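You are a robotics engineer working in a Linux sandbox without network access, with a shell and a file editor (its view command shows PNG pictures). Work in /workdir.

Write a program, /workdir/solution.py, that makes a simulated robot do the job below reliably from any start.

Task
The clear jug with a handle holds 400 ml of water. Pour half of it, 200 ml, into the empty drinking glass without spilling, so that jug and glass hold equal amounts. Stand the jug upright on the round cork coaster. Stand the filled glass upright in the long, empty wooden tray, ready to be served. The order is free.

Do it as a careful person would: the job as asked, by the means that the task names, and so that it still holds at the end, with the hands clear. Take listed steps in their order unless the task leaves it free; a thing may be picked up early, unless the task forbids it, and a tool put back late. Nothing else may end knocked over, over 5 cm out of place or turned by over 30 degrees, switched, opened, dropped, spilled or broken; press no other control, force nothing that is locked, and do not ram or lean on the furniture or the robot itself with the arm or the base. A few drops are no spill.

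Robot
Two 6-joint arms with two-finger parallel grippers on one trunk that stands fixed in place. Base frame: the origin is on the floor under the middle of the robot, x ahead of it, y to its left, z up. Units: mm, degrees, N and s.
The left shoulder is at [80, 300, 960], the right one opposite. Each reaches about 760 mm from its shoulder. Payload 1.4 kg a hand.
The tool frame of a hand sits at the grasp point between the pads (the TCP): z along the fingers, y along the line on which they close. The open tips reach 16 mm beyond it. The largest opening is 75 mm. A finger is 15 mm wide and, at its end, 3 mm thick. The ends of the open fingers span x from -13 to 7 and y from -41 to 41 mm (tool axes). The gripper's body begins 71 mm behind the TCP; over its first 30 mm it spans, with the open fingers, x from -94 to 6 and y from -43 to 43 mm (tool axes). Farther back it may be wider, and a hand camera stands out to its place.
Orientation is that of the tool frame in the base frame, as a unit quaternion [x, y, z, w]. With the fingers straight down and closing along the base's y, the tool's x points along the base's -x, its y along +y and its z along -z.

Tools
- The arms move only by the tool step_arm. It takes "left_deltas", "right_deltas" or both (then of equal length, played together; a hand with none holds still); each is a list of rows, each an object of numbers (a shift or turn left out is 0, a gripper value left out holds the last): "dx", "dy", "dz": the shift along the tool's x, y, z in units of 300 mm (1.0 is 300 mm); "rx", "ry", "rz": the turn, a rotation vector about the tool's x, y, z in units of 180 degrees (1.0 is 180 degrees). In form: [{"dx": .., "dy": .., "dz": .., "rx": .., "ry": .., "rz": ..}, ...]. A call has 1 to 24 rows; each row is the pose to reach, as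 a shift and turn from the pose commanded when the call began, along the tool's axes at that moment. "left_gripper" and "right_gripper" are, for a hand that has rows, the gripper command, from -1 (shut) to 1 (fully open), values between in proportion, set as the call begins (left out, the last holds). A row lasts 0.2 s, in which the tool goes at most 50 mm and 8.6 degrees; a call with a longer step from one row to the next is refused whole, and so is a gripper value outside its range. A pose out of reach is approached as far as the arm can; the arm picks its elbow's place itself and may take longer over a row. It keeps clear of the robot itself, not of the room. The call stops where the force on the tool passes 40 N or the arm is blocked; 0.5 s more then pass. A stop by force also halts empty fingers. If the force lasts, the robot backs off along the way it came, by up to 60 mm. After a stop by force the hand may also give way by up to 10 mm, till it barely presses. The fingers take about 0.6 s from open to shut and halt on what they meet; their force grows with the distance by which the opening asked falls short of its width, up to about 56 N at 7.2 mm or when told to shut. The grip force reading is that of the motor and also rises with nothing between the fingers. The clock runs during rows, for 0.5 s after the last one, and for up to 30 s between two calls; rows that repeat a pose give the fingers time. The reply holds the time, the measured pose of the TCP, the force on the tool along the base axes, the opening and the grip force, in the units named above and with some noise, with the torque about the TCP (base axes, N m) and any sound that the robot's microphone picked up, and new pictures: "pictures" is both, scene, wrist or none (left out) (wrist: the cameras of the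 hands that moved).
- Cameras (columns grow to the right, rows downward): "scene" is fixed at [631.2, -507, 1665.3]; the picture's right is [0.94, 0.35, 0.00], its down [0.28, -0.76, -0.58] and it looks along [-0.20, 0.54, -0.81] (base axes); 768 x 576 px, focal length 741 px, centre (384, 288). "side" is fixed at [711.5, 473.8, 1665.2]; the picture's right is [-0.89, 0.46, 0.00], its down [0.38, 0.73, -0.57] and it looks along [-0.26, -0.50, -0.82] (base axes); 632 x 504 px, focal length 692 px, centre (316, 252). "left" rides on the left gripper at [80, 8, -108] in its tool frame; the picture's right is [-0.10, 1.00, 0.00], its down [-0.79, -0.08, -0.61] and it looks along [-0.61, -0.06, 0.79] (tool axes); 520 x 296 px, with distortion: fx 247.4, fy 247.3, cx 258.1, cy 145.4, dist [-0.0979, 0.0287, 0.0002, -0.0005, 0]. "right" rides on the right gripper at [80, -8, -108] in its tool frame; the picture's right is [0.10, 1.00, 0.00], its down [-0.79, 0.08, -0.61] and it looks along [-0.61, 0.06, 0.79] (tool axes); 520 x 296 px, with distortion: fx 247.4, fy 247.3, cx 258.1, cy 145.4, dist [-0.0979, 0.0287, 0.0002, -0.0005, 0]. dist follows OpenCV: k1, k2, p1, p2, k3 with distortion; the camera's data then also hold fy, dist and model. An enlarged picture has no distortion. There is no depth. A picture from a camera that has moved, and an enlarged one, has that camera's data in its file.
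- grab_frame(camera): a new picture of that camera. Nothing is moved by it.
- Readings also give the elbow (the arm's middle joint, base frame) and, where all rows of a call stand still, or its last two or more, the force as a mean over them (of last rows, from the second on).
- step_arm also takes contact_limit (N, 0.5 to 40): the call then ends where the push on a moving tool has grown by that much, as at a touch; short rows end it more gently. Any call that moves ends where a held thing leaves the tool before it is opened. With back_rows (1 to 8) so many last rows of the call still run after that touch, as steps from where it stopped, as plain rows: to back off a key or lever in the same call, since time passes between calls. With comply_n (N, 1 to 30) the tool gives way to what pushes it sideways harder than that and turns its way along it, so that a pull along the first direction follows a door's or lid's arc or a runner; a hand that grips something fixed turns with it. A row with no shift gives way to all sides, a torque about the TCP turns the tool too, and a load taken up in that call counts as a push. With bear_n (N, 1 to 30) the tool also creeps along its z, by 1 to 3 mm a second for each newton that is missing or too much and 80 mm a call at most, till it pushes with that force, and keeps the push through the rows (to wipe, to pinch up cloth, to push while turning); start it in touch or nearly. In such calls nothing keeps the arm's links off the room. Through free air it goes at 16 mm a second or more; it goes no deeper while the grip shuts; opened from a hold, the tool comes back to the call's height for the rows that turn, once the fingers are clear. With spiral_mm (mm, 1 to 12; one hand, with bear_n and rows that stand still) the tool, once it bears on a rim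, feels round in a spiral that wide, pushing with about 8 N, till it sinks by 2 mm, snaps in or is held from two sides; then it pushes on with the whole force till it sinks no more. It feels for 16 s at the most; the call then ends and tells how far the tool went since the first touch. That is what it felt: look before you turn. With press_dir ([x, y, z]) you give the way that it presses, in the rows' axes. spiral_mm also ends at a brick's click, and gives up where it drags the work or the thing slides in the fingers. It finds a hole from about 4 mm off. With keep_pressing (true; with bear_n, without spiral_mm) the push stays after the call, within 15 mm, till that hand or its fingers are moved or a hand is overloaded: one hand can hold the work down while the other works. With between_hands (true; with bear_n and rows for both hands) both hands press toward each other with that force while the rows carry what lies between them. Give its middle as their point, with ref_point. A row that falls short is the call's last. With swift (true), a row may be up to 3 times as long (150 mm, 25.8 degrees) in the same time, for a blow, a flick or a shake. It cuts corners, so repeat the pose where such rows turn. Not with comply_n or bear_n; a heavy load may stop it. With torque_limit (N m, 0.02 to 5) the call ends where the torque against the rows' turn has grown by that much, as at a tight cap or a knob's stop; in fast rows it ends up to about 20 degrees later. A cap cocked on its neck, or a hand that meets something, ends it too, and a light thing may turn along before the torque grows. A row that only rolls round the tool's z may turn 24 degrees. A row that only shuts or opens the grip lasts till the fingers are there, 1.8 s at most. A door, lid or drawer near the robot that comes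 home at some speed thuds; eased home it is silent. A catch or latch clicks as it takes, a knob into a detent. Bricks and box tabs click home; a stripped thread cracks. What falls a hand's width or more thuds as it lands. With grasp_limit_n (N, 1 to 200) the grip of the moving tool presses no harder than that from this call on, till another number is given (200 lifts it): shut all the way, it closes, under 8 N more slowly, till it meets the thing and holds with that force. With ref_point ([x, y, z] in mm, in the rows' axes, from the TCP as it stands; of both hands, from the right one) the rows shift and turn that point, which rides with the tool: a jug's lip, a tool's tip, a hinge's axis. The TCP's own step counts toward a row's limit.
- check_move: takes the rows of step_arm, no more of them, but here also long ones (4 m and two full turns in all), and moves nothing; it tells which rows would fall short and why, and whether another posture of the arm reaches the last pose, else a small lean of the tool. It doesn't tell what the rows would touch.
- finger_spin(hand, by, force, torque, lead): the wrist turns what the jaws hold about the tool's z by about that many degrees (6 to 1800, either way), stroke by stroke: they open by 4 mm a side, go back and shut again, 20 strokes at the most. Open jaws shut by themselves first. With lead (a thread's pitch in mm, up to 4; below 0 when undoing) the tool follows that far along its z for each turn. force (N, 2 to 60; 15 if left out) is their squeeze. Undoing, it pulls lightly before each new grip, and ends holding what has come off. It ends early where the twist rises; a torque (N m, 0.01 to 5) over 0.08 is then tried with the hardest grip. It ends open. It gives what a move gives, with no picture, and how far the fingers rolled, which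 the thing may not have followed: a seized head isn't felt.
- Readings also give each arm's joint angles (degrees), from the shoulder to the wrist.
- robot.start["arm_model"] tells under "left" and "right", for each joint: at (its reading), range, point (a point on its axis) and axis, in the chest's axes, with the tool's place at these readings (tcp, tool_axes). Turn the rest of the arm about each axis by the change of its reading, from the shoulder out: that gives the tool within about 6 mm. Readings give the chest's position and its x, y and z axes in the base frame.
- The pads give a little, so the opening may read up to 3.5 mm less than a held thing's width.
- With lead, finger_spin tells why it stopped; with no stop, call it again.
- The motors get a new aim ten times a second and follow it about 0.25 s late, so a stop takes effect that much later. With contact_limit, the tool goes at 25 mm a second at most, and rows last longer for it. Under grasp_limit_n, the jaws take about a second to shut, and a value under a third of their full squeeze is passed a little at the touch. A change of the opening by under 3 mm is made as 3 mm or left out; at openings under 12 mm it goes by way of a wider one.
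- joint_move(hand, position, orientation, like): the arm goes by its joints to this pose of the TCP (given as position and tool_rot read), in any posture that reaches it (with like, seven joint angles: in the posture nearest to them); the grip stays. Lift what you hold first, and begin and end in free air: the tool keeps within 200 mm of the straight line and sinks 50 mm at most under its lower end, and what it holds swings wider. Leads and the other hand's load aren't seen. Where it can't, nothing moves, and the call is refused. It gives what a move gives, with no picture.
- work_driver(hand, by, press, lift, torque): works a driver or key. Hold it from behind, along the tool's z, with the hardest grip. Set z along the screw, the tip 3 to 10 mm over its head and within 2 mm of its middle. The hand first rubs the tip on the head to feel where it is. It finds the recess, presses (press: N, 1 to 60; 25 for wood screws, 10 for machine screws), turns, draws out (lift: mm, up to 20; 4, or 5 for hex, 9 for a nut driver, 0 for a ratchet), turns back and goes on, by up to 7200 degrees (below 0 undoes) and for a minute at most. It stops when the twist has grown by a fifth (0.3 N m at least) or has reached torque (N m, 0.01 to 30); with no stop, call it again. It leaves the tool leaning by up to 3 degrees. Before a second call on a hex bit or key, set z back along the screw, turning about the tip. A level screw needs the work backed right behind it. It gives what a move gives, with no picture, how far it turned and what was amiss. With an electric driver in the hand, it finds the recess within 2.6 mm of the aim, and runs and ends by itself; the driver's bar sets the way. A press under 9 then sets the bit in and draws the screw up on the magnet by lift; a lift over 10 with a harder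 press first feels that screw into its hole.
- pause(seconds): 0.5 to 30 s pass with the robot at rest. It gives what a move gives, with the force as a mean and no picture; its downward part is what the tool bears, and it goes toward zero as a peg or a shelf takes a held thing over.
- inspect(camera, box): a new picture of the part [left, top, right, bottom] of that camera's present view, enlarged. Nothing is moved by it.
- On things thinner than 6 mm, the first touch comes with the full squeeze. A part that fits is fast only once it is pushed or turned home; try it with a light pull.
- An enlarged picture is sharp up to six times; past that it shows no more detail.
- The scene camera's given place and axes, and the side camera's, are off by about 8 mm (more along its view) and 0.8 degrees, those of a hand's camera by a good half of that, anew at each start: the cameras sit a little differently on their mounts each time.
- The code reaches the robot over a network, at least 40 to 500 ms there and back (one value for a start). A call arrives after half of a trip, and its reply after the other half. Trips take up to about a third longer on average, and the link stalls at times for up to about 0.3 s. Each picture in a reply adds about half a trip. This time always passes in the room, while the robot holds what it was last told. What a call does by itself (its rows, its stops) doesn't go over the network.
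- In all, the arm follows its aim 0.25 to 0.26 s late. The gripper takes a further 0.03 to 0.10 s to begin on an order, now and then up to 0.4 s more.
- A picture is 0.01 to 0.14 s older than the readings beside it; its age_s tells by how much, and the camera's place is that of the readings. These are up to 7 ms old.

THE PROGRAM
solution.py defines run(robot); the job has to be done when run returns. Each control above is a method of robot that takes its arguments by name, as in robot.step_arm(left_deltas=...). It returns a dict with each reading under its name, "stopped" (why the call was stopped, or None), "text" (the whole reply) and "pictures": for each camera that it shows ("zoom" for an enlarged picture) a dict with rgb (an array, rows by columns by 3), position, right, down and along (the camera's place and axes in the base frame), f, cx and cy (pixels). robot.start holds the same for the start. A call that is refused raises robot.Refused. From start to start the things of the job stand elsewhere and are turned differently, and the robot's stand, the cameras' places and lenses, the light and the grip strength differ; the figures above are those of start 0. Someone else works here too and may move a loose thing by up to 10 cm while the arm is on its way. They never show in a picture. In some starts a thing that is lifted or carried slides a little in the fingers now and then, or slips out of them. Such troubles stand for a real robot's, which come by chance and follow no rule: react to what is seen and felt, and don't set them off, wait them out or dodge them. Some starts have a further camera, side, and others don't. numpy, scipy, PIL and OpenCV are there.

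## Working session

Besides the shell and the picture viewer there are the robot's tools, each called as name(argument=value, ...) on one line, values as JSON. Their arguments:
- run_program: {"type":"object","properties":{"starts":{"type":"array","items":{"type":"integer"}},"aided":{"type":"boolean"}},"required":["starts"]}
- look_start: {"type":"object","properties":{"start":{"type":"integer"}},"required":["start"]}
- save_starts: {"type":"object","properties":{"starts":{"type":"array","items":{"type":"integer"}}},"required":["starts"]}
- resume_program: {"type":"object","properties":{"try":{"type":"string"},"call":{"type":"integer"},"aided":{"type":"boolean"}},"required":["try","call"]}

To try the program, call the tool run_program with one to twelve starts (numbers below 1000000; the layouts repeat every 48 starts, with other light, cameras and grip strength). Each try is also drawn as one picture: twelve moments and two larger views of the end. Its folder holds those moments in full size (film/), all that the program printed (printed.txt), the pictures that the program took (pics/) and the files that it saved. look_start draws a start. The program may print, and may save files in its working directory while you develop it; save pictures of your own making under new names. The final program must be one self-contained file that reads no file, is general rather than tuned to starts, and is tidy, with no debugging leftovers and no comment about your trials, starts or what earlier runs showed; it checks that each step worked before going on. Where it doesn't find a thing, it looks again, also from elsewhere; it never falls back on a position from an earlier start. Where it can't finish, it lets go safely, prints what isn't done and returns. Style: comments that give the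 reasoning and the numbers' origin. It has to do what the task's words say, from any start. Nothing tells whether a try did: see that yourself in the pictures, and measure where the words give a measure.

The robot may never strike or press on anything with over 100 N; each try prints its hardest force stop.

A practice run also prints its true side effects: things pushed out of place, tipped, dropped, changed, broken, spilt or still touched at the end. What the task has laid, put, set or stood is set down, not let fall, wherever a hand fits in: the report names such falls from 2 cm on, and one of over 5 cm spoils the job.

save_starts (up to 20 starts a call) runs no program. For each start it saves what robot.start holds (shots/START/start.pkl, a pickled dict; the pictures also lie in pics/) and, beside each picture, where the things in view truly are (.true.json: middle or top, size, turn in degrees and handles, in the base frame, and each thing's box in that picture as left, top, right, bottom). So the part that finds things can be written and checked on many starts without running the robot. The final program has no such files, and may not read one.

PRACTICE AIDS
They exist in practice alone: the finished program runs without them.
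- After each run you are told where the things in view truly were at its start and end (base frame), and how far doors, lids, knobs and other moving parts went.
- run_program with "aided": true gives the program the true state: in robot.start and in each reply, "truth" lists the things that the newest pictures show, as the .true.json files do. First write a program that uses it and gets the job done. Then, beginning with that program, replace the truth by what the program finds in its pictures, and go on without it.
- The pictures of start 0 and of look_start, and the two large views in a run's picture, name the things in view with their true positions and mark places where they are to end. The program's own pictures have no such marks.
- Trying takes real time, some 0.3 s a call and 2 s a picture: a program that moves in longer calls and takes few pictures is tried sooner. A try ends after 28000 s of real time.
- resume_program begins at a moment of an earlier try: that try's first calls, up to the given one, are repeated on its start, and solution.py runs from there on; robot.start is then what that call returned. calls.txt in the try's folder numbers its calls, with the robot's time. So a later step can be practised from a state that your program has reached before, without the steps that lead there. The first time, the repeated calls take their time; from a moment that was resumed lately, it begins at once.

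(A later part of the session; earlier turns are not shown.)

```bash
cd /workdir; cat src/e_job.py
```

```text
# ---------------------------------------------------------------- the job

THINGS = ("coaster", "tray", "jug", "glass")
EMPTY = {"jug": 0.32, "glass": 0.22}  # kg, from how far they bend the arm
STANDS_ON = {"jug": 6, "glass": 4}  # the coaster's thickness, and that of the tray's floor
STATED = 400.0  # ml in the jug, by the task
OFF_COASTER = 16.0  # so far from the coaster's middle, the jug's foot of radius 44 overhangs it by 10 mm
ROUNDS = 14  # the job takes two to four; the rest are for slips and things that get moved


class Pouring:
    """The right hand tips the jug over the glass while the left hand's camera watches both."""

    def __init__(self, job, heading, floor, lean):
        self.job, self.hold, self.arm, self.glass = job, job.hold, job.right, job.places["glass"]
        self.heading, self.floor, self.lean, self.tilt = heading, floor, lean, READY
        self.righting = np.eye(4)  # sets the camera's place right, by the glass that stands before it
        self.dry = 0.0  # lines in the empty glass that could pass for the water's edge

    def poses(self, tilts):
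        return pouring(self.glass, self.heading, tilts, self.floor, self.lean)

    def view(self, points):
        view = self.job.eyes.hand(self.job.left, points)
        view.camera = self.righting @ view.camera
        return view

    def jug_view(self):
        return self.view(moved(self.hold.pose, np.vstack([ring(60, 182), ring(50, 70)])))

    def glass_view(self):
        view = self.view(around("glass", self.glass, 12))
        if view.rate("glass", self.glass, 0.7 * view.scale(self.glass[:3, 3]), 2) < 0.2:
            raise Trouble("the glass has been moved")
        return view

    def miss(self, pose):
        """How far the lip of a jug at this pose is from its place."""
        return np.linalg.norm(moved(pose, [LIP]) - moved(self.poses(self.tilt), [LIP]))

    def strayed(self):
        """Whether the lip has left its place. It may be 25 mm off before the stream meets the rim."""
        pose, rating = self.jug_view().fit("jug", self.hold.pose, 5, 5, 2.5, self.arm.pose[:3, 3])
        return rating < 0.18 or self.miss(pose) > 17

    def level(self):
        """Reads the ml in the glass off the edge of the water, and tells whether that showed."""
        heights, clarity = self.glass_view().water("glass", self.glass)
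        amounts = np.array([volume("glass", height) for height in heights])
        clarity = (clarity - 0.7 * self.dry) * (amounts > self.job.poured - 20) * (amounts < self.job.poured + 110)
        if clarity.max() > 0.22:
            self.job.poured = amounts[clarity.argmax()]
        return clarity.max() > 0.22

    def tip(self, tilt, pace=12):
        poses, self.tilt = self.poses(np.linspace(self.tilt, tilt, 12)), tilt
        self.hold.mass = self.job.mass("jug")
        self.arm.follow(self.arm.joints(poses @ self.hold.grip), pace=pace, mass=self.hold.mass, learn=False)

    def aim(self, tilt, within):
        """Brings the lip to its place, at a tilt at which nothing runs yet."""
        for count in range(5):
            pose = self.job.eyes.held(self.hold, self.jug_view())
            if pose is None:
                raise Trouble("the jug's mouth is not to be seen")
            self.job.hangs(pose)
            self.job.check_handle()
            if self.tilt == tilt and self.miss(pose) < within + count:
                return
            self.glass_view()
            self.tilt, self.lean = tilt, self.job.plan.pouring_lean(self.hold, self.heading, self.floor)
            self.arm.straight(self.poses(tilt) @ self.hold.grip, pace=12)
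        raise Trouble("the lip doesn't come to rest over the glass")

    def stream(self, goal):
        """Tips the jug by little steps till the glass seems to hold goal. Tells whether the lip kept its place."""
        job, last, then = self.job, self.job.poured, 0.0
        while True:
            self.level()
            now = self.arm.reading["clock"]
            rate, left = max(0, job.poured - last) / (now - then), goal - job.poured
            last, then = job.poured, now
            if left < rate:
                return True
            if self.strayed():
                return False
            # Water comes at 64 degrees, and each further degree lets out 17 ml.
            due = 63 + job.poured / 17 + (STATED - 2 * job.half()) / 17
            if self.tilt > due + 7:
                raise Trouble("the water in the glass is not seen to rise")
            # A step is as big as will bring a third of what is missing, less what is still running.
            step = max(np.clip((left / 3 + 4 - rate) / 17, 0, 1.1), min(2, due - 2 - self.tilt) * (rate < 1))
            if step > 0.1:
                self.tip(self.tilt + step)
            else:
                self.arm.wait(0.5)

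    def run(self, righting):
        self.righting, job, goal = righting, self.job, self.job.half()
        try:
            for tilt, within in ((38, 18), (48, 10), (56, 6)):
                self.aim(tilt, within)
            if not job.poured:
                self.dry = self.glass_view().water("glass", self.glass)[1].clip(0)
            for _ in range(5):
                # Waves lift the water's edge by some ml, so the last word is a picture of still water.
                steady = self.stream(goal + 1)
                self.tip(max(56, self.tilt - 8) if steady else 56, 30)
                self.arm.wait(2.5)
                job.shared = self.level() and job.poured > goal - 6
                if job.shared:
                    break
                if not steady:
                    self.aim(56, 6)
        finally:
            self.tip(READY, 40)


class Job:
    def __init__(self, robot):
        self.robot = robot
        self.arms = self.left, self.right = Arm(robot, "left"), Arm(robot, "right")
        self.eyes = Eyes(robot, self.arms)
        self.places = {}  # the things that stand on the desk
        self.plan = Planner(self.arms, self.places, self.eyes.shown)
        lenses = [camera.given[:3, 3] for camera in self.eyes.cameras]
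        self.parking = {arm: self.plan.parking(arm, lenses) for arm in self.arms}
        self.hold = None  # set while fingers are at a vessel
        self.inside = False  # they have gone on to straddle its wall or handle
        self.view = None  # the last close look at a standing vessel
        self.fills = []  # measures of what the jug held at first
        self.poured = 0.0
        self.shared = False

    def mass(self, name):
        return EMPTY[name] + (STATED - self.poured if name == "jug" else self.poured) / 1000

    # ------------------------------------------------------------ looking

    def travel(self, arm, pose, least_room=-8):
        room, route = self.plan.route(arm, pose)
        if room < least_room:
            raise Trouble(f"something is in the {arm.side} arm's way")
        arm.follow(route, pace=40)

    def park(self, arm):
        if distance(arm.target, self.parking[arm]) > 1:
            self.travel(arm, self.parking[arm], -np.inf)
            arm.grip(75)

    def covered(self):
        """Whether the jug stands or hangs over the coaster, which then shows dimly and bent, or not at all."""
        jug = self.jug()
        return jug is not None and "coaster" in self.places and distance(jug, self.places["coaster"]) < 60

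    def jug(self):
        return self.hold.pose if self.hold and self.hold.name == "jug" else self.places.get("jug")

    def refresh(self):
        """Takes each thing's place from the surest fixed camera that has seen it."""
        heights = dict.fromkeys(THINGS, DESK)
        if len(self.places.keys() & {"coaster", "tray"}) == 2:
            for name in self.places.keys() & STANDS_ON:
                heights[name] += STANDS_ON[name] * (self.off_goal(name) < 40)
        self.eyes.match(heights)
        for name, z in heights.items():
            if self.eyes.seers(name):
                self.places[name] = self.eyes.seers(name)[0].place(name, z)
            elif name in self.places:
                self.places[name] = standing(*self.places[name][:2, 3], heading_of(self.places[name]), z)

    def track(self, names=None):
        """Follows the standing things by the fixed cameras, or looks for the named ones anywhere.

        Tells for each whether it is "still", "moved" or, with None, not seen.
        """
        found, wides = {}, {}
        for name in names or [name for name in THINGS if name in self.places]:
            slack = 25 if name == "coaster" and self.covered() else 10
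            jug = self.jug() if found.get("jug", True) else None
            found[name] = self.eyes.find(name, self.places.get(name), bool(names), jug, slack, wides)
            self.refresh()
        return found

    def survey(self):
        """Finds all things anew; a hand goes to look for what the fixed cameras don't see."""
        for name, found in self.track(THINGS).items():
            if not found and not (name == "coaster" and self.covered()):
                self.eyes.forget(name)
                self.seek(name)
        self.refresh()

    def seek(self, name):
        """Looks over the desk from several sides, with the hand well above all that stands there."""
        for arm, x, y, heading in ((self.right, 300, -120, 0), (self.left, 300, 120, -10), (self.right, 330, -330, 45),
                                   (self.left, 330, 330, -50), (self.right, 430, -60, 10), (self.left, 240, 0, -30)):
            self.travel(arm, shift(x, y, 985) @ pointing(heading, 80))
            self.eyes.calibrate(arm)
            found = self.track([name])[name]
            for guess in [] if found else self.eyes.hand(arm).search(name, 4):
                place, _, rating = self.locate(arm, name, guess, 15)
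                found = rating > 0.45 and (name != "glass" or distance(place, self.places["jug"]) > 70)
                if found:
                    self.places[name] = place
                    self.refresh()
                    break
            self.park(arm)
            if found:
                return
        raise Trouble(f"the {name} is not to be seen standing anywhere")

    def locate(self, arm, name, guess, doubt):
        """A standing thing by a hand's camera: its place, the tilted pose that it shows in, and the rating.

        The hand is truly turned some degrees from its reading, so the thing seems to lean. Standing
        it upright about the fingertips takes that error out.
        """
        self.view = self.eyes.hand(arm, around(name, guess, 1.5 * doubt))
        self.view.level = self.poured and level_of("glass", self.poured)
        seen, rating = self.view.fit(name, guess, doubt, 11, 3, arm.pose[:3, 3])
        return levelled(seen, arm.pose[:3, 3]), seen, rating

    def correct(self, name, place):
        """Sets the fixed cameras right by where a hand has found a thing."""
        before, seers = self.places[name], self.eyes.seers(name)
        known = seers and seers[0].doubt < 6
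        self.places[name] = standing(*place[:2, 3], heading_of(place), before[2, 3])
        for camera in seers:
            camera.learn(name, self.places[name])
        self.refresh()
        # What only a hand has seen goes along, once the change is due to the arms' errors and not the cameras'.
        for other in self.places:
            if known and not self.eyes.seers(other):
                self.places[other] = shift(*(self.places[name] - before)[:3, 3]) @ self.places[other]

    def confirm(self, name, place):
        """Checks that nothing has been moved, and that the fixed cameras agree with a hand's look."""
        shifted = [other for other, found in self.track().items() if found == "moved"]
        if shifted or distance(place, self.places[name]) > 30:
            raise Trouble(f"the {(shifted or [name])[0]} has been moved")
        self.correct(name, place)

    def off_goal(self, name):
        """How far the jug is from the coaster's middle, or the glass from the room that it has in the tray."""
        if name == "jug":
            return distance(self.places["jug"], self.places["coaster"])
        local = (inverse(self.places["tray"]) @ self.places["glass"])[:2, 3]
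        return np.linalg.norm((abs(local) - [86, 26]).clip(0))

    # ------------------------------------------------------------ taking and standing

    def look(self, hold):
        """Looks at a vessel from where the hand will come, and gives its place as this arm reckons it."""
        arm, name = hold.arm, hold.name
        self.travel(arm, self.plan.viewpoint(arm, name, bearing((self.places[name] @ hold.grip)[:3, 2])))
        self.eyes.calibrate(arm)
        place, seen, rating = self.locate(arm, name, self.places[name], 18)
        if rating < 0.35:
            raise Trouble(f"the {name} is not where it was")
        if name == "jug" and not self.poured:
            self.measure_fill(seen)
        if distance(place, self.places[name]) > 25:
            # Either it was moved while the arm hid it, or the fixed cameras are far off.
            self.park(arm)
            if self.track()[name] == "still" or not self.eyes.seers(name):
                for camera in self.eyes.cameras:
                    camera.distrust()
                self.correct(name, place)
        self.confirm(name, place)
        return place

    def take(self, hold, place):
        """Looks at a vessel from just outside the grip until the hand is lined up, and takes it up."""
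        arm, name = hold.arm, hold.name
        # Jaws that stand this wide pass the bar or the wall with some 10 or 20 mm to spare.
        arm.grip(32 if hold.by_handle else 44)
        self.travel(arm, hold.outside(place @ hold.grip))
        self.hold = hold
        for count in range(5):
            arm.settle()
            found, seen, rating = self.locate(arm, name, place, 9)
            if rating < 0.18:
                raise Trouble(f"the {name} is not before the hand")
            wanted = found @ hold.grip
            wanted[:3, :3] = (seen @ hold.grip)[:3, :3]
            miss = np.linalg.norm((hold.outside(wanted) - arm.pose)[:3, 3])
            if miss > 40:
                raise Trouble(f"the {name} has been moved")
            # So near, the fingers hide much and sights scatter by some mm, so later ones count by half.
            place, hand = (between(place, found, 3)[1], between(hand, wanted, 3)[1]) if count else (found, wanted)
            if miss < (10 if count else 7):
                break
            arm.straight(hold.outside(hand), pace=15)
        else:
            raise Trouble(f"the hand doesn't come to rest before the {name}")
        self.confirm(name, place)
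        self.inside = True
        arm.straight(hand, pace=8)
        arm.settle()
        arm.grip(0)
        if not (10 < arm.opening < 21 if hold.by_handle else SHUT < arm.opening < 22):
            raise Trouble(f"the fingers missed the {name}")
        arm.relax()
        hold.home = self.places.pop(name)
        hold.grip = hold.planned = inverse(standing(*hold.home[:2, 3], heading_of(place), hold.home[2, 3])) @ arm.pose
        self.eyes.forget(name)
        arm.load_at = (inverse(hold.grip) @ WEIGHS_AT[name])[:3]
        lift = arm.joints(between(arm.target, shift(0, 0, DESK + LIFTS[name] + 4 - hold.home[2, 3]) @ arm.target))
        arm.follow(np.vstack([[arm.aim] * 9, lift]), pace=8, learn=False, halts=False,
                   mass=np.r_[np.linspace(0, hold.mass, 9), np.full(len(lift), hold.mass)])

    def hangs(self, pose):
        """Corrects the grip by how the held vessel is seen to hang; it sags and slides in the fingers."""
        self.hold.grip = inverse(pose) @ self.hold.arm.pose

    def review(self):
        """Looks at the held vessel and at the standing things. Tells whether all is much as it was."""
        hold, grip = self.hold, self.hold.grip
        hold.arm.settle()
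        pose = self.eyes.held(hold)
        if pose is not None:
            self.hangs(pose)
        return "moved" not in self.track().values() and angle_between(grip, hold.grip) < 12

    def carry(self, way):
        """Takes the held vessel along a way, with a look after each stage. Gives up where something has changed."""
        hold = self.hold
        while len(way) > 1:
            stage = self.plan.stage(hold, way)
            hold.arm.follow(hold.arm.joints(stage @ hold.grip), pace=20, halts=False)
            way = way[len(stage) - 1:]
            if not self.review():
                return False
        return True

    def deliver(self):
        """Carries the held vessel to its goal, looks whether it hangs right over it, and stands it there."""
        hold, arm, arrived = self.hold, self.hold.arm, False
        self.review()
        for count in range(9):
            if not arrived:
                room, end, way = self.plan.delivery(hold, self.liking(hold.name))
                arrived = self.carry(way)
            # A grip that has changed may have taken the room that the plan counted on.
            elif self.plan.loaded(hold, np.array([way[-1], end]), skip=["tray"]).min() < min(room, GOOD) - 7:
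                arrived = False
            elif (distance(hold.pose, way[-1]) < 6 + count
                  and np.linalg.norm(rotation_of(inverse(way[-1]) @ hold.pose)[:2]) < 3.5 + count / 2):
                return self.lower(end)
            else:
                arrived = self.carry(between(arm.target @ inverse(hold.grip), way[-1]))
        raise Trouble(f"the {hold.name} doesn't come to rest over its place")

    def lower(self, end):
        """Lowers the held vessel till the hand no longer follows, and eases the arm of its load there.

        The steps are small, as the soft wrist shoves the foot aside by as much as it is ordered too low.
        """
        arm, lags = self.hold.arm, []
        for height in range(12, -50, -5):
            arm.straight(shift(0, 0, height) @ end @ self.hold.grip, pace=6, learn=False, halts=False)
            lags.append(arm.pose[2, 3] - arm.target[2, 3])
            if lags[-1] > min(lags) + 4:
                break
        touch = arm.joints(shift(0, 0, lags[-1] - 3) @ arm.target)
        arm.follow(np.array([touch] * 9), pace=6, mass=0.0, learn=False, halts=False)
        self.withdraw()

    def withdraw(self):
        """Opens the fingers and draws them clear of the vessel."""
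        hold, arm = self.hold, self.hold.arm
        place = self.places.setdefault(hold.name, standing(*hold.pose[:2, 3], heading_of(hold.pose)))
        if self.inside:
            arm.relax()
            arm.grip(32 if hold.by_handle else 44)
            # A jug that rocks flat may bring its handle deeper in between the fingers.
            deeper = min(0, (inverse(arm.pose) @ place @ HANDLE_GRIP)[2, 3]) if hold.by_handle else 0
            arm.straight(hold.outside(arm.target) @ shift(0, 0, deeper), pace=10)
        self.hold, self.inside = None, False
        arm.straight(shift(0, 0, 90) @ arm.target @ turn("y", 15) if hold.by_handle else shift(0, 0, 15) @ arm.target)

    def clear(self):
        """Ends whatever the hands are at, safely, and takes them out of the way."""
        hold = self.hold
        if hold and hold.arm.mass and hold.arm.opening > SHUT:
            self.park(self.left if hold.arm is self.right else self.right)
            self.deliver()
        elif hold:
            self.withdraw()
        for arm in self.arms:
            self.park(arm)

    def let_go(self):
        """The last resort: whatever is still held is stood down right below where it hangs."""
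        for _ in range(3):
            try:
                if self.hold and self.hold.arm.mass:
                    self.lower(standing(*self.hold.pose[:2, 3], heading_of(self.hold.pose)))
                return self.clear()
            except (Trouble, self.robot.Refused) as trouble:
                print(f"Trouble: {trouble}.")

    # ------------------------------------------------------------ pouring

    def measure_fill(self, seen):
        heights, clarity = self.view.water("jug", seen)
        clarity[(heights < 50) | (heights > 95)] = 0
        if clarity.max() > 0.35:
            self.fills.append(volume("jug", heights[clarity.argmax()]))

    def half(self):
        """The ml to pour. The jug's level reads to within 20 ml; only beyond that does it overrule the task's figure."""
        fill = np.median(self.fills) if self.fills else STATED
        return np.interp(abs(fill - STATED), [15, 30], [STATED, fill]) / 2

    def check_handle(self):
        """The hand makes up for a jug that has swivelled a little; beyond that it is better taken anew."""
        if angle_between(self.hold.grip, self.hold.planned) > 28:
            raise Trouble("the jug has turned in the fingers")

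    def approach(self):
        """Brings the jug up to the glass, wherever that stands by then."""
        self.review()
        for _ in range(5):
            self.check_handle()
            heading, floor, lean, way = self.plan.pour(self.hold)
            if self.carry(way):
                return Pouring(self, heading, floor, lean)
        raise Trouble("the jug doesn't get to the glass")

    def pour(self):
        """Brings the jug up to the glass and the left hand's camera up to both, and pours."""
        pouring = self.approach()
        self.travel(self.left, self.plan.watch(self.left, self.hold, pouring.poses(np.array([READY, 50, 80]))))
        self.eyes.calibrate(self.left)
        place, seen, rating = self.locate(self.left, "glass", pouring.glass, 15)
        if rating < 0.35 or distance(place, pouring.glass) > 35 or self.track()["glass"] == "moved":
            raise Trouble("the glass has been moved")
        pouring.run(pouring.glass @ inverse(seen))
        self.park(self.left)

    # ------------------------------------------------------------ the whole

    def undone(self):
        undone = [] if self.shared else ["the water is not shared"]
        if len(self.places) < len(THINGS):
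            return undone + ["jug and glass are not known to stand where they should"]
        return (undone + ["the jug is not on the coaster"] * int(self.off_goal("jug") > OFF_COASTER)
                + ["the glass is not in the tray"] * int(self.off_goal("glass") > 10))

    def handle(self):
        return Hold(self.right, "jug", self.mass("jug"), HANDLE_GRIP, self.places.get("jug"), by_handle=True)

    def liking(self, name):
        """A jug that is still to be poured from should be stood with its handle toward the hand."""
        return self.plan.handle_liking(self.handle()) if name == "jug" and not self.shared else None

    def next_hold(self, arms, least_room):
        """How to take the vessel that is to be moved next."""
        if not self.shared and self.plan.standing_room(self.handle(), self.places["jug"]) > least_room:
            return self.handle()
        if not self.shared or self.off_goal("jug") > OFF_COASTER:
            return self.plan.pinch("jug", self.mass("jug"), [self.right], self.liking("jug"))
        return self.plan.pinch("glass", self.mass("glass"), arms)

    def advance(self):
        """Does the next thing that is to do. The grip is chosen anew once a hand has looked."""
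        hold = self.next_hold(self.arms, 0.8 * GOOD)
        place = self.look(hold)
        again = self.next_hold([hold.arm], 0.6 * GOOD)
        if again.name != hold.name:
            return
        self.take(again, between(place, self.places[hold.name], 3)[1])
        if again.by_handle:
            self.pour()
        self.deliver()


def run(robot):
    job = Job(robot)
    for arm in job.arms:
        arm.straight(shift(*arm.target[:2, 3], 990) @ pointing(bearing(arm.target[:3, 3] - arm.base), 70))
    troubles = []
    for rounds_left in range(ROUNDS, -1, -1):
        try:
            job.clear()
            job.survey()
            if not (job.undone() and rounds_left):
                break
            job.advance()
            troubles.clear()
        except (Trouble, robot.Refused) as trouble:
            print(f"Trouble: {trouble}.")
            troubles.append(str(trouble))
            if troubles.count(str(trouble)) == 4:
                break
    job.let_go()
    print("Not done: " + "; ".join(job.undone()) + "." if job.undone() else f"Done: the glass holds {job.poured:.0f} ml.")
```

```bash
cd /workdir; cat dev/trace.py; cat dev/mk.sh dev/sum.sh dev/flow.sh dev/lg.sh; cat dev/ed.py
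```

```text
# ---- development tracing (not part of the final program)
import pickle as _pk
np.set_printoptions(precision=1,suppress=True,linewidth=200,legacy='1.25')
_N={'jug':'water jug','glass':'tumbler','coaster':'coaster','tray':'string tray'}
_S=dict(n=0,t=0,truth=[],cam='',pic=0);_fits=[];_f=open('log.txt','w')
def _log(*a): print('%3d %5.1f'%(_S['n'],_S['t']),*a,file=_f,flush=True)
class _Counted:
    def __init__(s,robot): s.robot=robot;s.start=robot.start;s.Refused=robot.Refused
    def __getattr__(s,k):
        def f(**kw):
            _S['n']+=1;r=getattr(s.robot,k)(**kw);_S['t']=r.get('clock',_S['t'])
            if k=='inspect': _S.update(truth=r.get('truth',[]),cam=kw['camera'],pic=_S['n'])
            for l in r['text'].split('\n'):
                if 'reach' in l or 'sound' in l or 'heard' in l: _log('!!',l[:200])
            if r['stopped']: _log('!! STOP',r['stopped'].split(';')[0].split('(the')[0][10:])
            return r
        return f
def _err(name,pose,truth):
    for t in truth:
        if t['name']==_N[name] and 'centre' in t:
            c=moved(pose,[{'jug':[18,0,84],'glass':[0,0,46],'coaster':[0,0,3],'tray':[0,0,20]}[name]])[0]
            return 'err %s tilt %.0f/%s'%((c-t['centre']).round().astype(int),np.degrees(np.arccos(min(1,pose[2,2]))),t['tilt'])+(' yaw %.0f'%wrapped(heading_of(pose)-t['yaw']) if name=='jug' else '')
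    return ''
def _wrap(cls,m,after=None,before=None):
    g=getattr(cls,m)
    def f(*a,**k):
        if before: before(*a,**k)
        r=g(*a,**k)
        if after: after(r,*a) if m!="follow" else after(r,*a[:2])
        return r
    setattr(cls,m,f)
_wrap(View,'__init__',lambda r,s,*a:s.__dict__.update(_n=_S['pic'],_truth=_S['truth'],_cam=_S['cam']))
def _fit(r,s,name,guess,aside,*a):
    _fits.append(dict(n=s._n,cam=s._cam,name=name,guess=guess,args=(aside,*a),pose=r[0],rating=r[1],camera=s.camera.copy(),truth=s._truth,free=np.packbits(s.free)))
    _log('    fit',s._n,s._cam,name,'%.2f'%r[1],'s%.1f'%s.scale(r[0][:3,3]),'from guess',(r[0]-guess)[:3,3].round().astype(int),_err(name,r[0],s._truth))
_wrap(View,'fit',_fit)
_wrap(Job,'track',lambda r,s,*a:_log('  track',*['%s %s %s %d'%(k,v,s.places[k][:2,3].round().astype(int) if k in s.places else '',len(s.eyes.seers(k))) for k,v in r.items()],'off',*[c.offset.round().astype(int) for c in s.eyes.cameras]))
_wrap(Eyes,'calibrate',lambda r,s,arm:_log('  mount',arm.side,s.mount_errors[arm][0],'%.2f'%s.mount_errors[arm][1]))
_wrap(Job,'locate',lambda r,s,arm,name,g,d:_log('  locate',name,'%.2f'%r[2],(r[0]-g)[:3,3].round().astype(int),_err(name,r[0],_S['truth'])))
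def _water(r,s,name,pose):
    z,c=r;c=c.copy();o=[]
    for _ in range(2): i=c.argmax();o.append('%.1f:%.2f (%.0f ml)'%(z[i],c[i],volume(name,z[i])));c[abs(z-z[i])<4]=-1
    _log('  water',name,*o,[t['tilt'] for t in s._truth if t['name']=='water jug'])
_wrap(View,'water',_water)
def _miss(r,s,J):
    F=standing(*s.glass[:2,3],s.heading+180)
    _log('  mouth lip',moved(inverse(F)@J,[LIP])[0].round(),'miss %.0f tilt %.1f/%.1f lean %.0f'%(r,np.degrees(np.arccos(J[2,2])),s.tilt,s.lean),'slid',rotation_of(inverse(J)@s.arm.pose@inverse(s.hold.planned)).round())
_wrap(Pouring,'miss',_miss)
_wrap(Pouring,'strayed',lambda r,s:r and _log('STRAYED'))
_wrap(Pouring,'tip',lambda r,s,b,*k:_log('  tip %.1f'%b,'read %.1f'%np.degrees(np.arccos(s.hold.pose[2,2]))))
_wrap(Pouring,'run',None,lambda s,*a:_log('FILL'))
_wrap(Job,'review',lambda r,s:_log('  review',r,'foot',s.hold.pose[:3,3].round(),'tilt %.0f'%np.degrees(np.arccos(s.hold.pose[2,2])),'slid',rotation_of(s.hold.grip@inverse(s.hold.planned)).round()))
_wrap(Job,'take',lambda r,s,h,p:_log('took',h.arm.opening),lambda s,h,p:_log('TAKE',h.name,h.arm.side,'handle' if h.by_handle else 'pitch %.0f'%np.degrees(np.arcsin(-h.grip[2,2]))))
_wrap(Planner,'delivery',lambda r,s,h,*a:_log('  landing room %.0f'%r[0],r[1][:3,3].round(),'lift %.0f lean %.0f'%(r[2][-1][2,3]-750,np.degrees(np.arccos(min(1,r[1][2,2]))))))
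_wrap(Planner,'route',lambda r,s,arm,p:r[0]<6 and _log('  route room %.0f'%r[0]))
for _m in('clear','deliver','seek','lower'): _wrap(Job,_m,None,lambda s,*a,m=_m:_log(m.upper()))
_wrap(Job,'survey',lambda r,s:_log('SURVEYED off goal %.0f %.0f'%(s.off_goal('jug'),s.off_goal('glass')),'fills',np.round(s.fills),'poured %.0f'%s.poured))
_wrap(Job,'withdraw',None,lambda s:_log('WITHDRAW above aim %.0f'%(s.hold.arm.pose-s.hold.arm.target)[2,3],s.hold.pose[:3,3].round()))
_wrap(Arm,'relax',lambda r,s:_log('  relaxed',(s.pose-s.target)[:3,3].round()))
_wrap(View,'turned_held',lambda r,s,h:_log('WIDE',s._cam))
_wrap(Arm,'straight',lambda r,s,p:_S.get('low') and _log('    lag',(s.pose-s.target)[:3,3].round(1)))
_wrap(Job,'lower',None,lambda *a:_S.update(low=1));_wrap(Job,'withdraw',None,lambda *a:_S.update(low=0))
_wrap(Arm,'grip',None,lambda s,w:w==0 and _log('  closing at',(s.pose-s.target)[:3,3].round()))
_wrap(Trouble,'__init__',lambda r,s,*a:_log('TROUBLE',a[0][:60]))
_run=run
def run(robot):
    try: _run(_Counted(robot))
    finally: _pk.dump(_fits,open('fits.pkl','wb'))
def _follow(r,s,path,**k):
    d=(s.pose-s.target)[:3,3]
    if np.linalg.norm(d)>14 or s.margin(s.order)<2: _log('    off aim',s.side,d.round(),'aim',s.aim.round(),'order',s.order.round())
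_wrap(Arm,'follow',lambda r,s,path,**k:_follow(r,s,path))
#!/bin/sh
cd /workdir; cat src/a_head.py src/b_arm.py src/c_plan.py src/d_sight.py src/e_job.py "$@" > solution.py; python -m py_compile solution.py && wc -l solution.py
#!/bin/sh
# one compact paragraph for each run folder
for d in "$@"; do echo "== $d"; grep -E "TAKE|took|TROUBLE|!!|SEEK|route room|FILL" $d/log.txt | cut -c1-170 | awk '{n=$1;$1="";$2="";printf "%s:%s |",n,$0}END{print ""}' | tr -s ' '; grep SURVEYED $d/log.txt | tail -1; done
#!/bin/sh
for d in "$@"; do echo "== $d"; awk '$3=="FILL"{printf "\nFILL "} $3=="tip"{t=$4} $3=="water"&&$4=="glass"{split($5,a,":");sub(/\(/,"",$6);if(a[2]>0.2)printf "%.0fs/%s:%s%s ",$2,t,$6,(a[2]<0.35?"?":"");else printf "-"} END{print ""}' $d/log.txt; done
#!/bin/sh
# compact view of a run's log: lg.sh run from to
awk -v a=$2 -v b=$3 '$1>=a && $1<=b' $1/log.txt | grep -v -E "fit [0-9]+ (scene|side) (coaster|tray)" | awk '!($3=="fit" && ($5=="scene"||$5=="side") && substr($8,2)+0<1.3) && !($3=="fit" && $7<0.2)' | sed 's/coaster/c/;s/tray/t/;s/still/s/g;s/from guess/d/;s/\[ */[/g' | tr -s ' ' | cut -d' ' -f1,2,3- | cut -c1-140
def sub(p,a,b):
    s=open(p).read();assert s.count(a)==1,(p,a,s.count(a));open(p,'w').write(s.replace(a,b))
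def cut(p,a,b,new):
    s=open(p).read();i=s.index(a);j=s.index(b,i) if b else len(s);open(p,'w').write(s[:i]+new+s[j:])
A,B,C,D,E=['/workdir/src/'+f+'.py' for f in('a_head','b_arm','c_plan','d_sight','e_job')]
T,M,O=['/workdir/dev/'+f+'.py' for f in('trace','mock','off')]
```

```bash
cd /workdir; dev/mk.sh dev/trace.py; rm -rf dev/src_041; cp -r src dev/src_041
```

```text
1659 solution.py
```

run_program(starts=[10,3,11,25,28,16], aided=true)

```text
start 10: the program ran to its end; ended at 489 s after 353 calls; force stops 0; side effects: tumbler is still touched; picture: runs/041_start10/film.png
truly, at the start (base frame, mm): water jug middle [560.0, -16.0, 834.0], turned 78.0 degrees; tumbler middle [399.0, 128.0, 796.0], turned -131.0 degrees; coaster top [434.0, -113.0, 756.0], turned -1.0 degrees; string tray top [771.0, 129.0, 754.0], turned -92.0 degrees; coaster middle [434.0, -113.0, 753.0], turned -1.0 degrees; practice notebook middle [520.0, 450.0, 758.0], turned -84.0 degrees; pencil middle [490.0, 565.0, 756.0], turned 7.0 degrees; computer mouse middle [780.0, 395.0, 771.0], turned -80.0 degrees; string tray middle [771.0, 129.0, 770.0], turned -92.0 degrees
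truly, at the end (base frame, mm): water jug middle [434.0, -132.0, 840.0], turned -103.0 degrees; tumbler middle [722.0, 124.0, 800.0], turned -65.0 degrees; coaster top [435.0, -113.0, 756.0], turned 1.0 degrees; string tray top [746.0, 131.0, 754.0], turned -94.0 degrees; string tray middle [746.0, 131.0, 770.0], turned -94.0 degrees; computer mouse middle [780.0, 395.0, 771.0], turned -80.0 degrees; desk lamp button middle [960.0, 110.0, 773.0], slid to -0.0 (shut 0.0, open 3.0); desk lamp middle [1010.0, 90.0, 940.0], turned -90.0 degrees; practice notebook middle [520.0, 450.0, 758.0], turned -84.0 degrees; coaster middle [435.0, -113.0, 753.0], turned 1.0 degrees; desk lamp cord middle [1066.0, -79.0, 768.0]; desk lamp arm middle [727.0, 455.0, 1181.0], turned to 0.1 degrees (shut -25.0, open 30.0)
truly, parts that move: desk lamp arm turns from -25 (shut) to 30 (open) degrees: 0.1 at the start, 0.1 to 0.1 on the way, 0.1 at the end; desk lamp button slides from 0 (shut) to 3 (open) mm: -0 at the start, -0 to -0 on the way, -0 at the end
Trouble: the left arm stopped: stopped in row 3 (left hand): the arm was blocked; the commanded pose is now the measured one.
Trouble: the left arm stopped: stopped in row 4 (left hand): the arm was blocked; the commanded pose is now the measured one.
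Trouble: the left arm stopped: stopped in row 3 (left hand): the arm was blocked; the commanded pose is now the measured one.
Trouble: the left arm stopped: stopped in row 6 (left hand): the arm was blocked; the commanded pose is now the measured one.
Trouble: the left arm stopped: stopped in row 12 (left hand): the arm was blocked; the commanded pose is now the measured one.
Trouble: the left arm stopped: stopped in row 3 (left hand): the arm was blocked; the commanded pose is now the measured one.
Trouble: the left arm stopped: stopped in row 12 (left hand): the arm was blocked; the commanded pose is now the measured one.
Trouble: the left arm stopped: stopped in row 3 (left hand): the arm was blocked; the commanded pose is now the measured one.
Trouble: the left arm stopped: stopped in row 4 (left hand): the arm was blocked; the commanded pose is now the measured one.
Trouble: the left arm stopped: stopped in row 7 (left hand): the arm was blocked; the commanded pose is now the measured one.
Trouble: the left arm stopped: stopped in row 4 (left hand): the arm was blocked; the commanded pose is now the measured one.
Not done: jug and glass are not known to stand where they should.

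start 3: the program ran to its end; ended at 673 s after 494 calls; force stops 0; side effects: none; picture: runs/041_start3/film.png
truly, at the start (base frame, mm): water jug middle [531.0, -263.0, 834.0], turned 153.0 degrees; tumbler middle [577.0, -17.0, 796.0], turned -154.0 degrees; coaster top [353.0, -153.0, 756.0], turned 131.0 degrees; string tray top [756.0, -71.0, 754.0], turned -92.0 degrees; pencil middle [440.0, 365.0, 756.0], turned 7.0 degrees; practice notebook middle [470.0, 250.0, 758.0], turned -84.0 degrees; coaster middle [353.0, -153.0, 753.0], turned 131.0 degrees; mahogany ukulele middle [477.0, 670.0, 789.0], turned -26.0 degrees; desk pad middle [594.0, 554.0, 751.0], turned -90.0 degrees; computer mouse middle [730.0, 195.0, 771.0], turned -80.0 degrees; mahogany ukulele a string middle [496.0, 669.0, 818.0], slid to 0.0 (shut 0.0, open 3.0); mahogany ukulele e string middle [486.0, 674.0, 818.0], slid to 0.0 (shut 0.0, open 3.0); mahogany ukulele c string middle [476.0, 679.0, 818.0], slid to 0.0 (shut 0.0, open 3.0); mahogany ukulele g string middle [466.0, 684.0, 818.0], slid to 0.0 (shut 0.0, open 3.0); desk lamp arm middle [677.0, 255.0, 1181.0], turned to 0.1 degrees (shut -25.0, open 30.0); keyboard middle [755.0, 465.0, 765.0], turned -86.0 degrees
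truly, at the end (base frame, mm): water jug middle [376.0, -157.0, 840.0], turned -27.0 degrees; tumbler middle [751.0, -117.0, 800.0], turned -114.0 degrees; string tray top [756.0, -71.0, 754.0], turned -92.0 degrees; mahogany ukulele middle [477.0, 670.0, 789.0], turned -26.0 degrees; mahogany ukulele g string middle [466.0, 684.0, 818.0], slid to 0.0 (shut 0.0, open 3.0); mahogany ukulele c string middle [476.0, 679.0, 818.0], slid to 0.0 (shut 0.0, open 3.0); mahogany ukulele e string middle [486.0, 674.0, 818.0], slid to 0.0 (shut 0.0, open 3.0); mahogany ukulele a string middle [496.0, 669.0, 818.0], slid to 0.0 (shut 0.0, open 3.0); pencil middle [440.0, 365.0, 756.0], turned 7.0 degrees; felt pick middle [351.0, 771.0, 754.0], turned -90.0 degrees; peach-dot string sleeve middle [438.0, 802.0, 752.0], its own corners [[384.0, 843.0, 752.0], [399.0, 746.0, 752.0], [494.0, 760.0, 752.0], [477.0, 860.0, 752.0]], 100% lying open; torn plain string sleeve middle [398.0, 831.0, 752.0], its own corners [[346.0, 866.0, 752.0], [358.0, 783.0, 752.0], [440.0, 779.0, 752.0], [443.0, 886.0, 752.0]], 100% lying open; desk pad middle [594.0, 554.0, 751.0], turned -90.0 degrees; practice notebook middle [470.0, 250.0, 758.0], turned -84.0 degrees
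truly, parts that move: mahogany ukulele a string slides from 0 (shut) to 3 (open) mm: 0 at the start, 0 to 0 on the way, 0 at the end; mahogany ukulele e string slides from 0 (shut) to 3 (open) mm: 0 at the start, 0 to 0 on the way, 0 at the end; mahogany ukulele c string slides from 0 (shut) to 3 (open) mm: 0 at the start, 0 to 0 on the way, 0 at the end; mahogany ukulele g string slides from 0 (shut) to 3 (open) mm: 0 at the start, 0 to 0 on the way, 0 at the end; desk lamp arm turns from -25 (shut) to 30 (open) degrees: 0.1 at the start, 0.1 to 0.1 on the way, 0.1 at the end; desk lamp button slides from 0 (shut) to 3 (open) mm: -0 at the start, -0 to -0 on the way, -0 at the end
Trouble: the jug has turned in the fingers.
Done: the glass holds 206 ml.

start 11: the program ran to its end; ended at 388 s after 357 calls; force stops 0; side effects: none; picture: runs/041_start11/film.png
truly, at the start (base frame, mm): water jug middle [538.0, -77.0, 834.0], turned 12.0 degrees; tumbler middle [511.0, 70.0, 796.0], turned -151.0 degrees; coaster top [377.0, -251.0, 756.0], turned 27.0 degrees; string tray top [752.0, 29.0, 754.0], turned -118.0 degrees; coaster middle [377.0, -251.0, 753.0], turned 27.0 degrees; practice notebook middle [470.0, 300.0, 758.0], turned -84.0 degrees; pencil middle [440.0, 415.0, 756.0], turned 7.0 degrees; mahogany ukulele middle [477.0, 720.0, 789.0], turned -26.0 degrees; computer mouse middle [730.0, 245.0, 771.0], turned -80.0 degrees; desk pad middle [594.0, 604.0, 751.0], turned -90.0 degrees; desk lamp arm middle [677.0, 305.0, 1181.0], turned to 0.1 degrees (shut -25.0, open 30.0); keyboard middle [755.0, 515.0, 765.0], turned -86.0 degrees
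truly, at the end (base frame, mm): water jug middle [391.0, -268.0, 840.0], turned -61.0 degrees; tumbler middle [722.0, -32.0, 800.0], turned 155.0 degrees; coaster top [378.0, -252.0, 756.0], turned 29.0 degrees; string tray top [752.0, 29.0, 754.0], turned -118.0 degrees; mahogany ukulele middle [477.0, 720.0, 789.0], turned -26.0 degrees; pencil middle [440.0, 415.0, 756.0], turned 7.0 degrees; mahogany ukulele c string middle [476.0, 729.0, 818.0], slid to 0.0 (shut 0.0, open 3.0); practice notebook middle [470.0, 300.0, 758.0], turned -84.0 degrees; coaster middle [378.0, -252.0, 753.0], turned 29.0 degrees; felt pick middle [351.0, 821.0, 754.0], turned -90.0 degrees; medium old black string middle [407.0, 812.0, 753.0]; desk pad middle [594.0, 604.0, 751.0], turned -90.0 degrees
truly, parts that move: desk lamp arm turns from -25 (shut) to 30 (open) degrees: 0.1 at the start, 0.1 to 0.1 on the way, 0.1 at the end; mahogany ukulele c string slides from 0 (shut) to 3 (open) mm: 0 at the start, 0 to 0 on the way, 0 at the end; desk lamp button slides from 0 (shut) to 3 (open) mm: -0 at the start, -0 to -0 on the way, -0 at the end; mahogany ukulele g string slides from 0 (shut) to 3 (open) mm: 0 at the start, 0 to 0 on the way, 0 at the end; mahogany ukulele e string slides from 0 (shut) to 3 (open) mm: 0 at the start, 0 to 0 on the way, 0 at the end; mahogany ukulele a string slides from 0 (shut) to 3 (open) mm: 0 at the start, 0 to 0 on the way, 0 at the end
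Done: the glass holds 195 ml.

start 25: the program ran to its end; ended at 414 s after 311 calls; force stops 0; side effects: none; picture: runs/041_start25/film.png
truly, at the start (base frame, mm): water jug middle [592.0, -204.0, 834.0], turned 97.0 degrees; tumbler middle [532.0, 30.0, 796.0], turned 53.0 degrees; coaster top [403.0, -203.0, 756.0], turned -31.0 degrees; string tray top [756.0, -88.0, 754.0], turned 104.0 degrees; coaster middle [403.0, -203.0, 753.0], turned -31.0 degrees; practice notebook middle [520.0, 300.0, 758.0], turned -84.0 degrees; pencil middle [490.0, 415.0, 756.0], turned 7.0 degrees; mahogany ukulele middle [527.0, 720.0, 789.0], turned -26.0 degrees; computer mouse middle [780.0, 245.0, 771.0], turned -80.0 degrees; desk pad middle [644.0, 604.0, 751.0], turned -90.0 degrees; string tray middle [756.0, -88.0, 770.0], turned 104.0 degrees; desk lamp arm middle [727.0, 305.0, 1181.0], turned to 0.1 degrees (shut -25.0, open 30.0); mahogany ukulele a string middle [546.0, 719.0, 818.0], slid to 0.0 (shut 0.0, open 3.0); mahogany ukulele e string middle [536.0, 724.0, 818.0], slid to 0.0 (shut 0.0, open 3.0)
truly, at the end (base frame, mm): water jug middle [395.0, -219.0, 840.0], turned -131.0 degrees; tumbler middle [739.0, -82.0, 800.0], turned 48.0 degrees; coaster top [404.0, -203.0, 756.0], turned -30.0 degrees; string tray top [756.0, -88.0, 754.0], turned 104.0 degrees; mahogany ukulele middle [527.0, 720.0, 789.0], turned -26.0 degrees; pencil middle [490.0, 415.0, 756.0], turned 7.0 degrees; mahogany ukulele g string middle [516.0, 734.0, 818.0], slid to 0.0 (shut 0.0, open 3.0); mahogany ukulele c string middle [526.0, 729.0, 818.0], slid to 0.0 (shut 0.0, open 3.0); mahogany ukulele e string middle [536.0, 724.0, 818.0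], slid to 0.0 (shut 0.0, open 3.0); mahogany ukulele a string middle [546.0, 719.0, 818.0], slid to 0.0 (shut 0.0, open 3.0); felt pick middle [401.0, 821.0, 754.0], turned -90.0 degrees; practice notebook middle [520.0, 300.0, 758.0], turned -84.0 degrees
truly, parts that move: desk lamp arm turns from -25 (shut) to 30 (open) degrees: 0.1 at the start, 0.1 to 0.1 on the way, 0.1 at the end; mahogany ukulele a string slides from 0 (shut) to 3 (open) mm: 0 at the start, 0 to 0 on the way, 0 at the end; mahogany ukulele e string slides from 0 (shut) to 3 (open) mm: 0 at the start, 0 to 0 on the way, 0 at the end; mahogany ukulele g string slides from 0 (shut) to 3 (open) mm: 0 at the start, 0 to 0 on the way, 0 at the end; mahogany ukulele c string slides from 0 (shut) to 3 (open) mm: 0 at the start, 0 to 0 on the way, 0 at the end; top desk drawer unit drawer slides from 0 (shut) to 455 (open) mm: 0 at the start, 0 to 0 on the way, 0 at the end; desk lamp button slides from 0 (shut) to 3 (open) mm: -0 at the start, -0 to -0 on the way, -0 at the end
Trouble: the right arm can't follow with its load.
Trouble: the right arm can't follow with its load.
Done: the glass holds 199 ml.

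start 28: the program ran to its end; ended at 569 s after 327 calls; force stops 0; side effects: none; picture: runs/041_start28/film.png
truly, at the start (base frame, mm): water jug middle [587.0, -269.0, 834.0], turned -174.0 degrees; tumbler middle [564.0, -18.0, 796.0], turned 121.0 degrees; coaster top [372.0, -170.0, 756.0], turned -72.0 degrees; string tray top [757.0, -27.0, 754.0], turned -67.0 degrees; pencil middle [440.0, 365.0, 756.0], turned 7.0 degrees; practice notebook middle [470.0, 250.0, 758.0], turned -84.0 degrees; coaster middle [372.0, -170.0, 753.0], turned -72.0 degrees; mahogany ukulele middle [477.0, 670.0, 789.0], turned -26.0 degrees; desk pad middle [594.0, 554.0, 751.0], turned -90.0 degrees; computer mouse middle [730.0, 195.0, 771.0], turned -80.0 degrees; mahogany ukulele a string middle [496.0, 669.0, 818.0], slid to 0.0 (shut 0.0, open 3.0); mahogany ukulele e string middle [486.0, 674.0, 818.0], slid to 0.0 (shut 0.0, open 3.0); mahogany ukulele c string middle [476.0, 679.0, 818.0], slid to 0.0 (shut 0.0, open 3.0); mahogany ukulele g string middle [466.0, 684.0, 818.0], slid to 0.0 (shut 0.0, open 3.0); desk lamp arm middle [677.0, 255.0, 1181.0], turned to 0.1 degrees (shut -25.0, open 30.0); keyboard middle [755.0, 465.0, 765.0], turned -86.0 degrees
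truly, at the end (base frame, mm): water jug middle [396.0, -182.0, 840.0], turned -30.0 degrees; tumbler middle [701.0, 36.0, 800.0], turned 101.0 degrees; coaster top [372.0, -169.0, 756.0], turned -71.0 degrees; string tray top [752.0, -26.0, 754.0], turned -65.0 degrees; mahogany ukulele middle [477.0, 670.0, 789.0], turned -26.0 degrees; mahogany ukulele g string middle [466.0, 684.0, 818.0], slid to 0.0 (shut 0.0, open 3.0); mahogany ukulele c string middle [476.0, 679.0, 818.0], slid to 0.0 (shut 0.0, open 3.0); mahogany ukulele e string middle [486.0, 674.0, 818.0], slid to 0.0 (shut 0.0, open 3.0); mahogany ukulele a string middle [496.0, 669.0, 818.0], slid to 0.0 (shut 0.0, open 3.0); pencil middle [440.0, 365.0, 756.0], turned 7.0 degrees; peach-dot string sleeve middle [438.0, 802.0, 752.0], its own corners [[384.0, 843.0, 752.0], [399.0, 746.0, 752.0], [494.0, 760.0, 752.0], [477.0, 860.0, 752.0]], 100% lying open; torn plain string sleeve middle [398.0, 831.0, 752.0], its own corners [[346.0, 866.0, 752.0], [358.0, 783.0, 752.0], [440.0, 779.0, 752.0], [443.0, 886.0, 752.0]], 100% lying open; practice notebook middle [470.0, 250.0, 758.0], turned -84.0 degrees; desk pad middle [594.0, 554.0, 751.0], turned -90.0 degrees; green-dot string sleeve middle [534.0, 744.0, 752.0], its own corners [[522.0, 811.0, 752.0], [465.0, 730.0, 752.0], [547.0, 677.0, 752.0], [603.0, 756.0, 752.0]], 100% lying open
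truly, parts that move: mahogany ukulele a string slides from 0 (shut) to 3 (open) mm: 0 at the start, 0 to 0 on the way, 0 at the end; mahogany ukulele e string slides from 0 (shut) to 3 (open) mm: 0 at the start, 0 to 0 on the way, 0 at the end; mahogany ukulele c string slides from 0 (shut) to 3 (open) mm: 0 at the start, 0 to 0 on the way, 0 at the end; mahogany ukulele g string slides from 0 (shut) to 3 (open) mm: 0 at the start, 0 to 0 on the way, 0 at the end; desk lamp arm turns from -25 (shut) to 30 (open) degrees: 0.1 at the start, 0.1 to 0.1 on the way, 0.1 at the end; desk lamp button slides from 0 (shut) to 3 (open) mm: -0 at the start, -0 to -0 on the way, -0 at the end
Trouble: the left arm can't follow with its load.
Done: the glass holds 204 ml.

start 16: the program ran to its end; ended at 350 s after 284 calls; force stops 0; side effects: none; picture: runs/041_start16/film.png
truly, at the start (base frame, mm): water jug middle [495.0, -106.0, 834.0], turned 39.0 degrees; tumbler middle [511.0, 177.0, 796.0], turned -9.0 degrees; coaster top [313.0, -143.0, 756.0], turned 81.0 degrees; string tray top [696.0, 103.0, 754.0], turned 93.0 degrees; practice notebook middle [420.0, 350.0, 758.0], turned -84.0 degrees; pencil middle [390.0, 465.0, 756.0], turned 7.0 degrees; coaster middle [313.0, -143.0, 753.0], turned 81.0 degrees; computer mouse middle [680.0, 295.0, 771.0], turned -80.0 degrees; string tray middle [696.0, 103.0, 770.0], turned 93.0 degrees; desk lamp arm middle [627.0, 355.0, 1181.0], turned to 0.1 degrees (shut -25.0, open 30.0); mahogany ukulele middle [427.0, 770.0, 789.0], turned -26.0 degrees; desk pad middle [544.0, 654.0, 751.0], turned -90.0 degrees; keyboard middle [705.0, 565.0, 765.0], turned -86.0 degrees
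truly, at the end (base frame, mm): water jug middle [334.0, -147.0, 840.0], turned -25.0 degrees; tumbler middle [684.0, 111.0, 800.0], turned -1.0 degrees; coaster top [314.0, -142.0, 756.0], turned 81.0 degrees; string tray top [696.0, 103.0, 754.0], turned 93.0 degrees; pencil middle [390.0, 465.0, 756.0], turned 7.0 degrees; mahogany ukulele middle [427.0, 770.0, 789.0], turned -26.0 degrees; practice notebook middle [420.0, 350.0, 758.0], turned -84.0 degrees; mahogany ukulele c string middle [426.0, 779.0, 818.0], slid to 0.0 (shut 0.0, open 3.0); desk pad middle [544.0, 654.0, 751.0], turned -90.0 degrees; desk lamp arm middle [627.0, 355.0, 1181.0], turned to 0.1 degrees (shut -25.0, open 30.0); felt pick middle [301.0, 871.0, 754.0], turned -90.0 degrees
truly, parts that move: desk lamp arm turns from -25 (shut) to 30 (open) degrees: 0.1 at the start, 0.1 to 0.1 on the way, 0.1 at the end; mahogany ukulele c string slides from 0 (shut) to 3 (open) mm: 0 at the start, 0 to 0 on the way, 0 at the end; mahogany ukulele g string slides from 0 (shut) to 3 (open) mm: 0 at the start, 0 to 0 on the way, 0 at the end; mahogany ukulele e string slides from 0 (shut) to 3 (open) mm: 0 at the start, 0 to 0 on the way, 0 at the end; desk lamp button slides from 0 (shut) to 3 (open) mm: -0 at the start, -0 to -0 on the way, -0 at the end; mahogany ukulele a string slides from 0 (shut) to 3 (open) mm: 0 at the start, 0 to 0 on the way, 0 at the end
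Done: the glass holds 200 ml.
```

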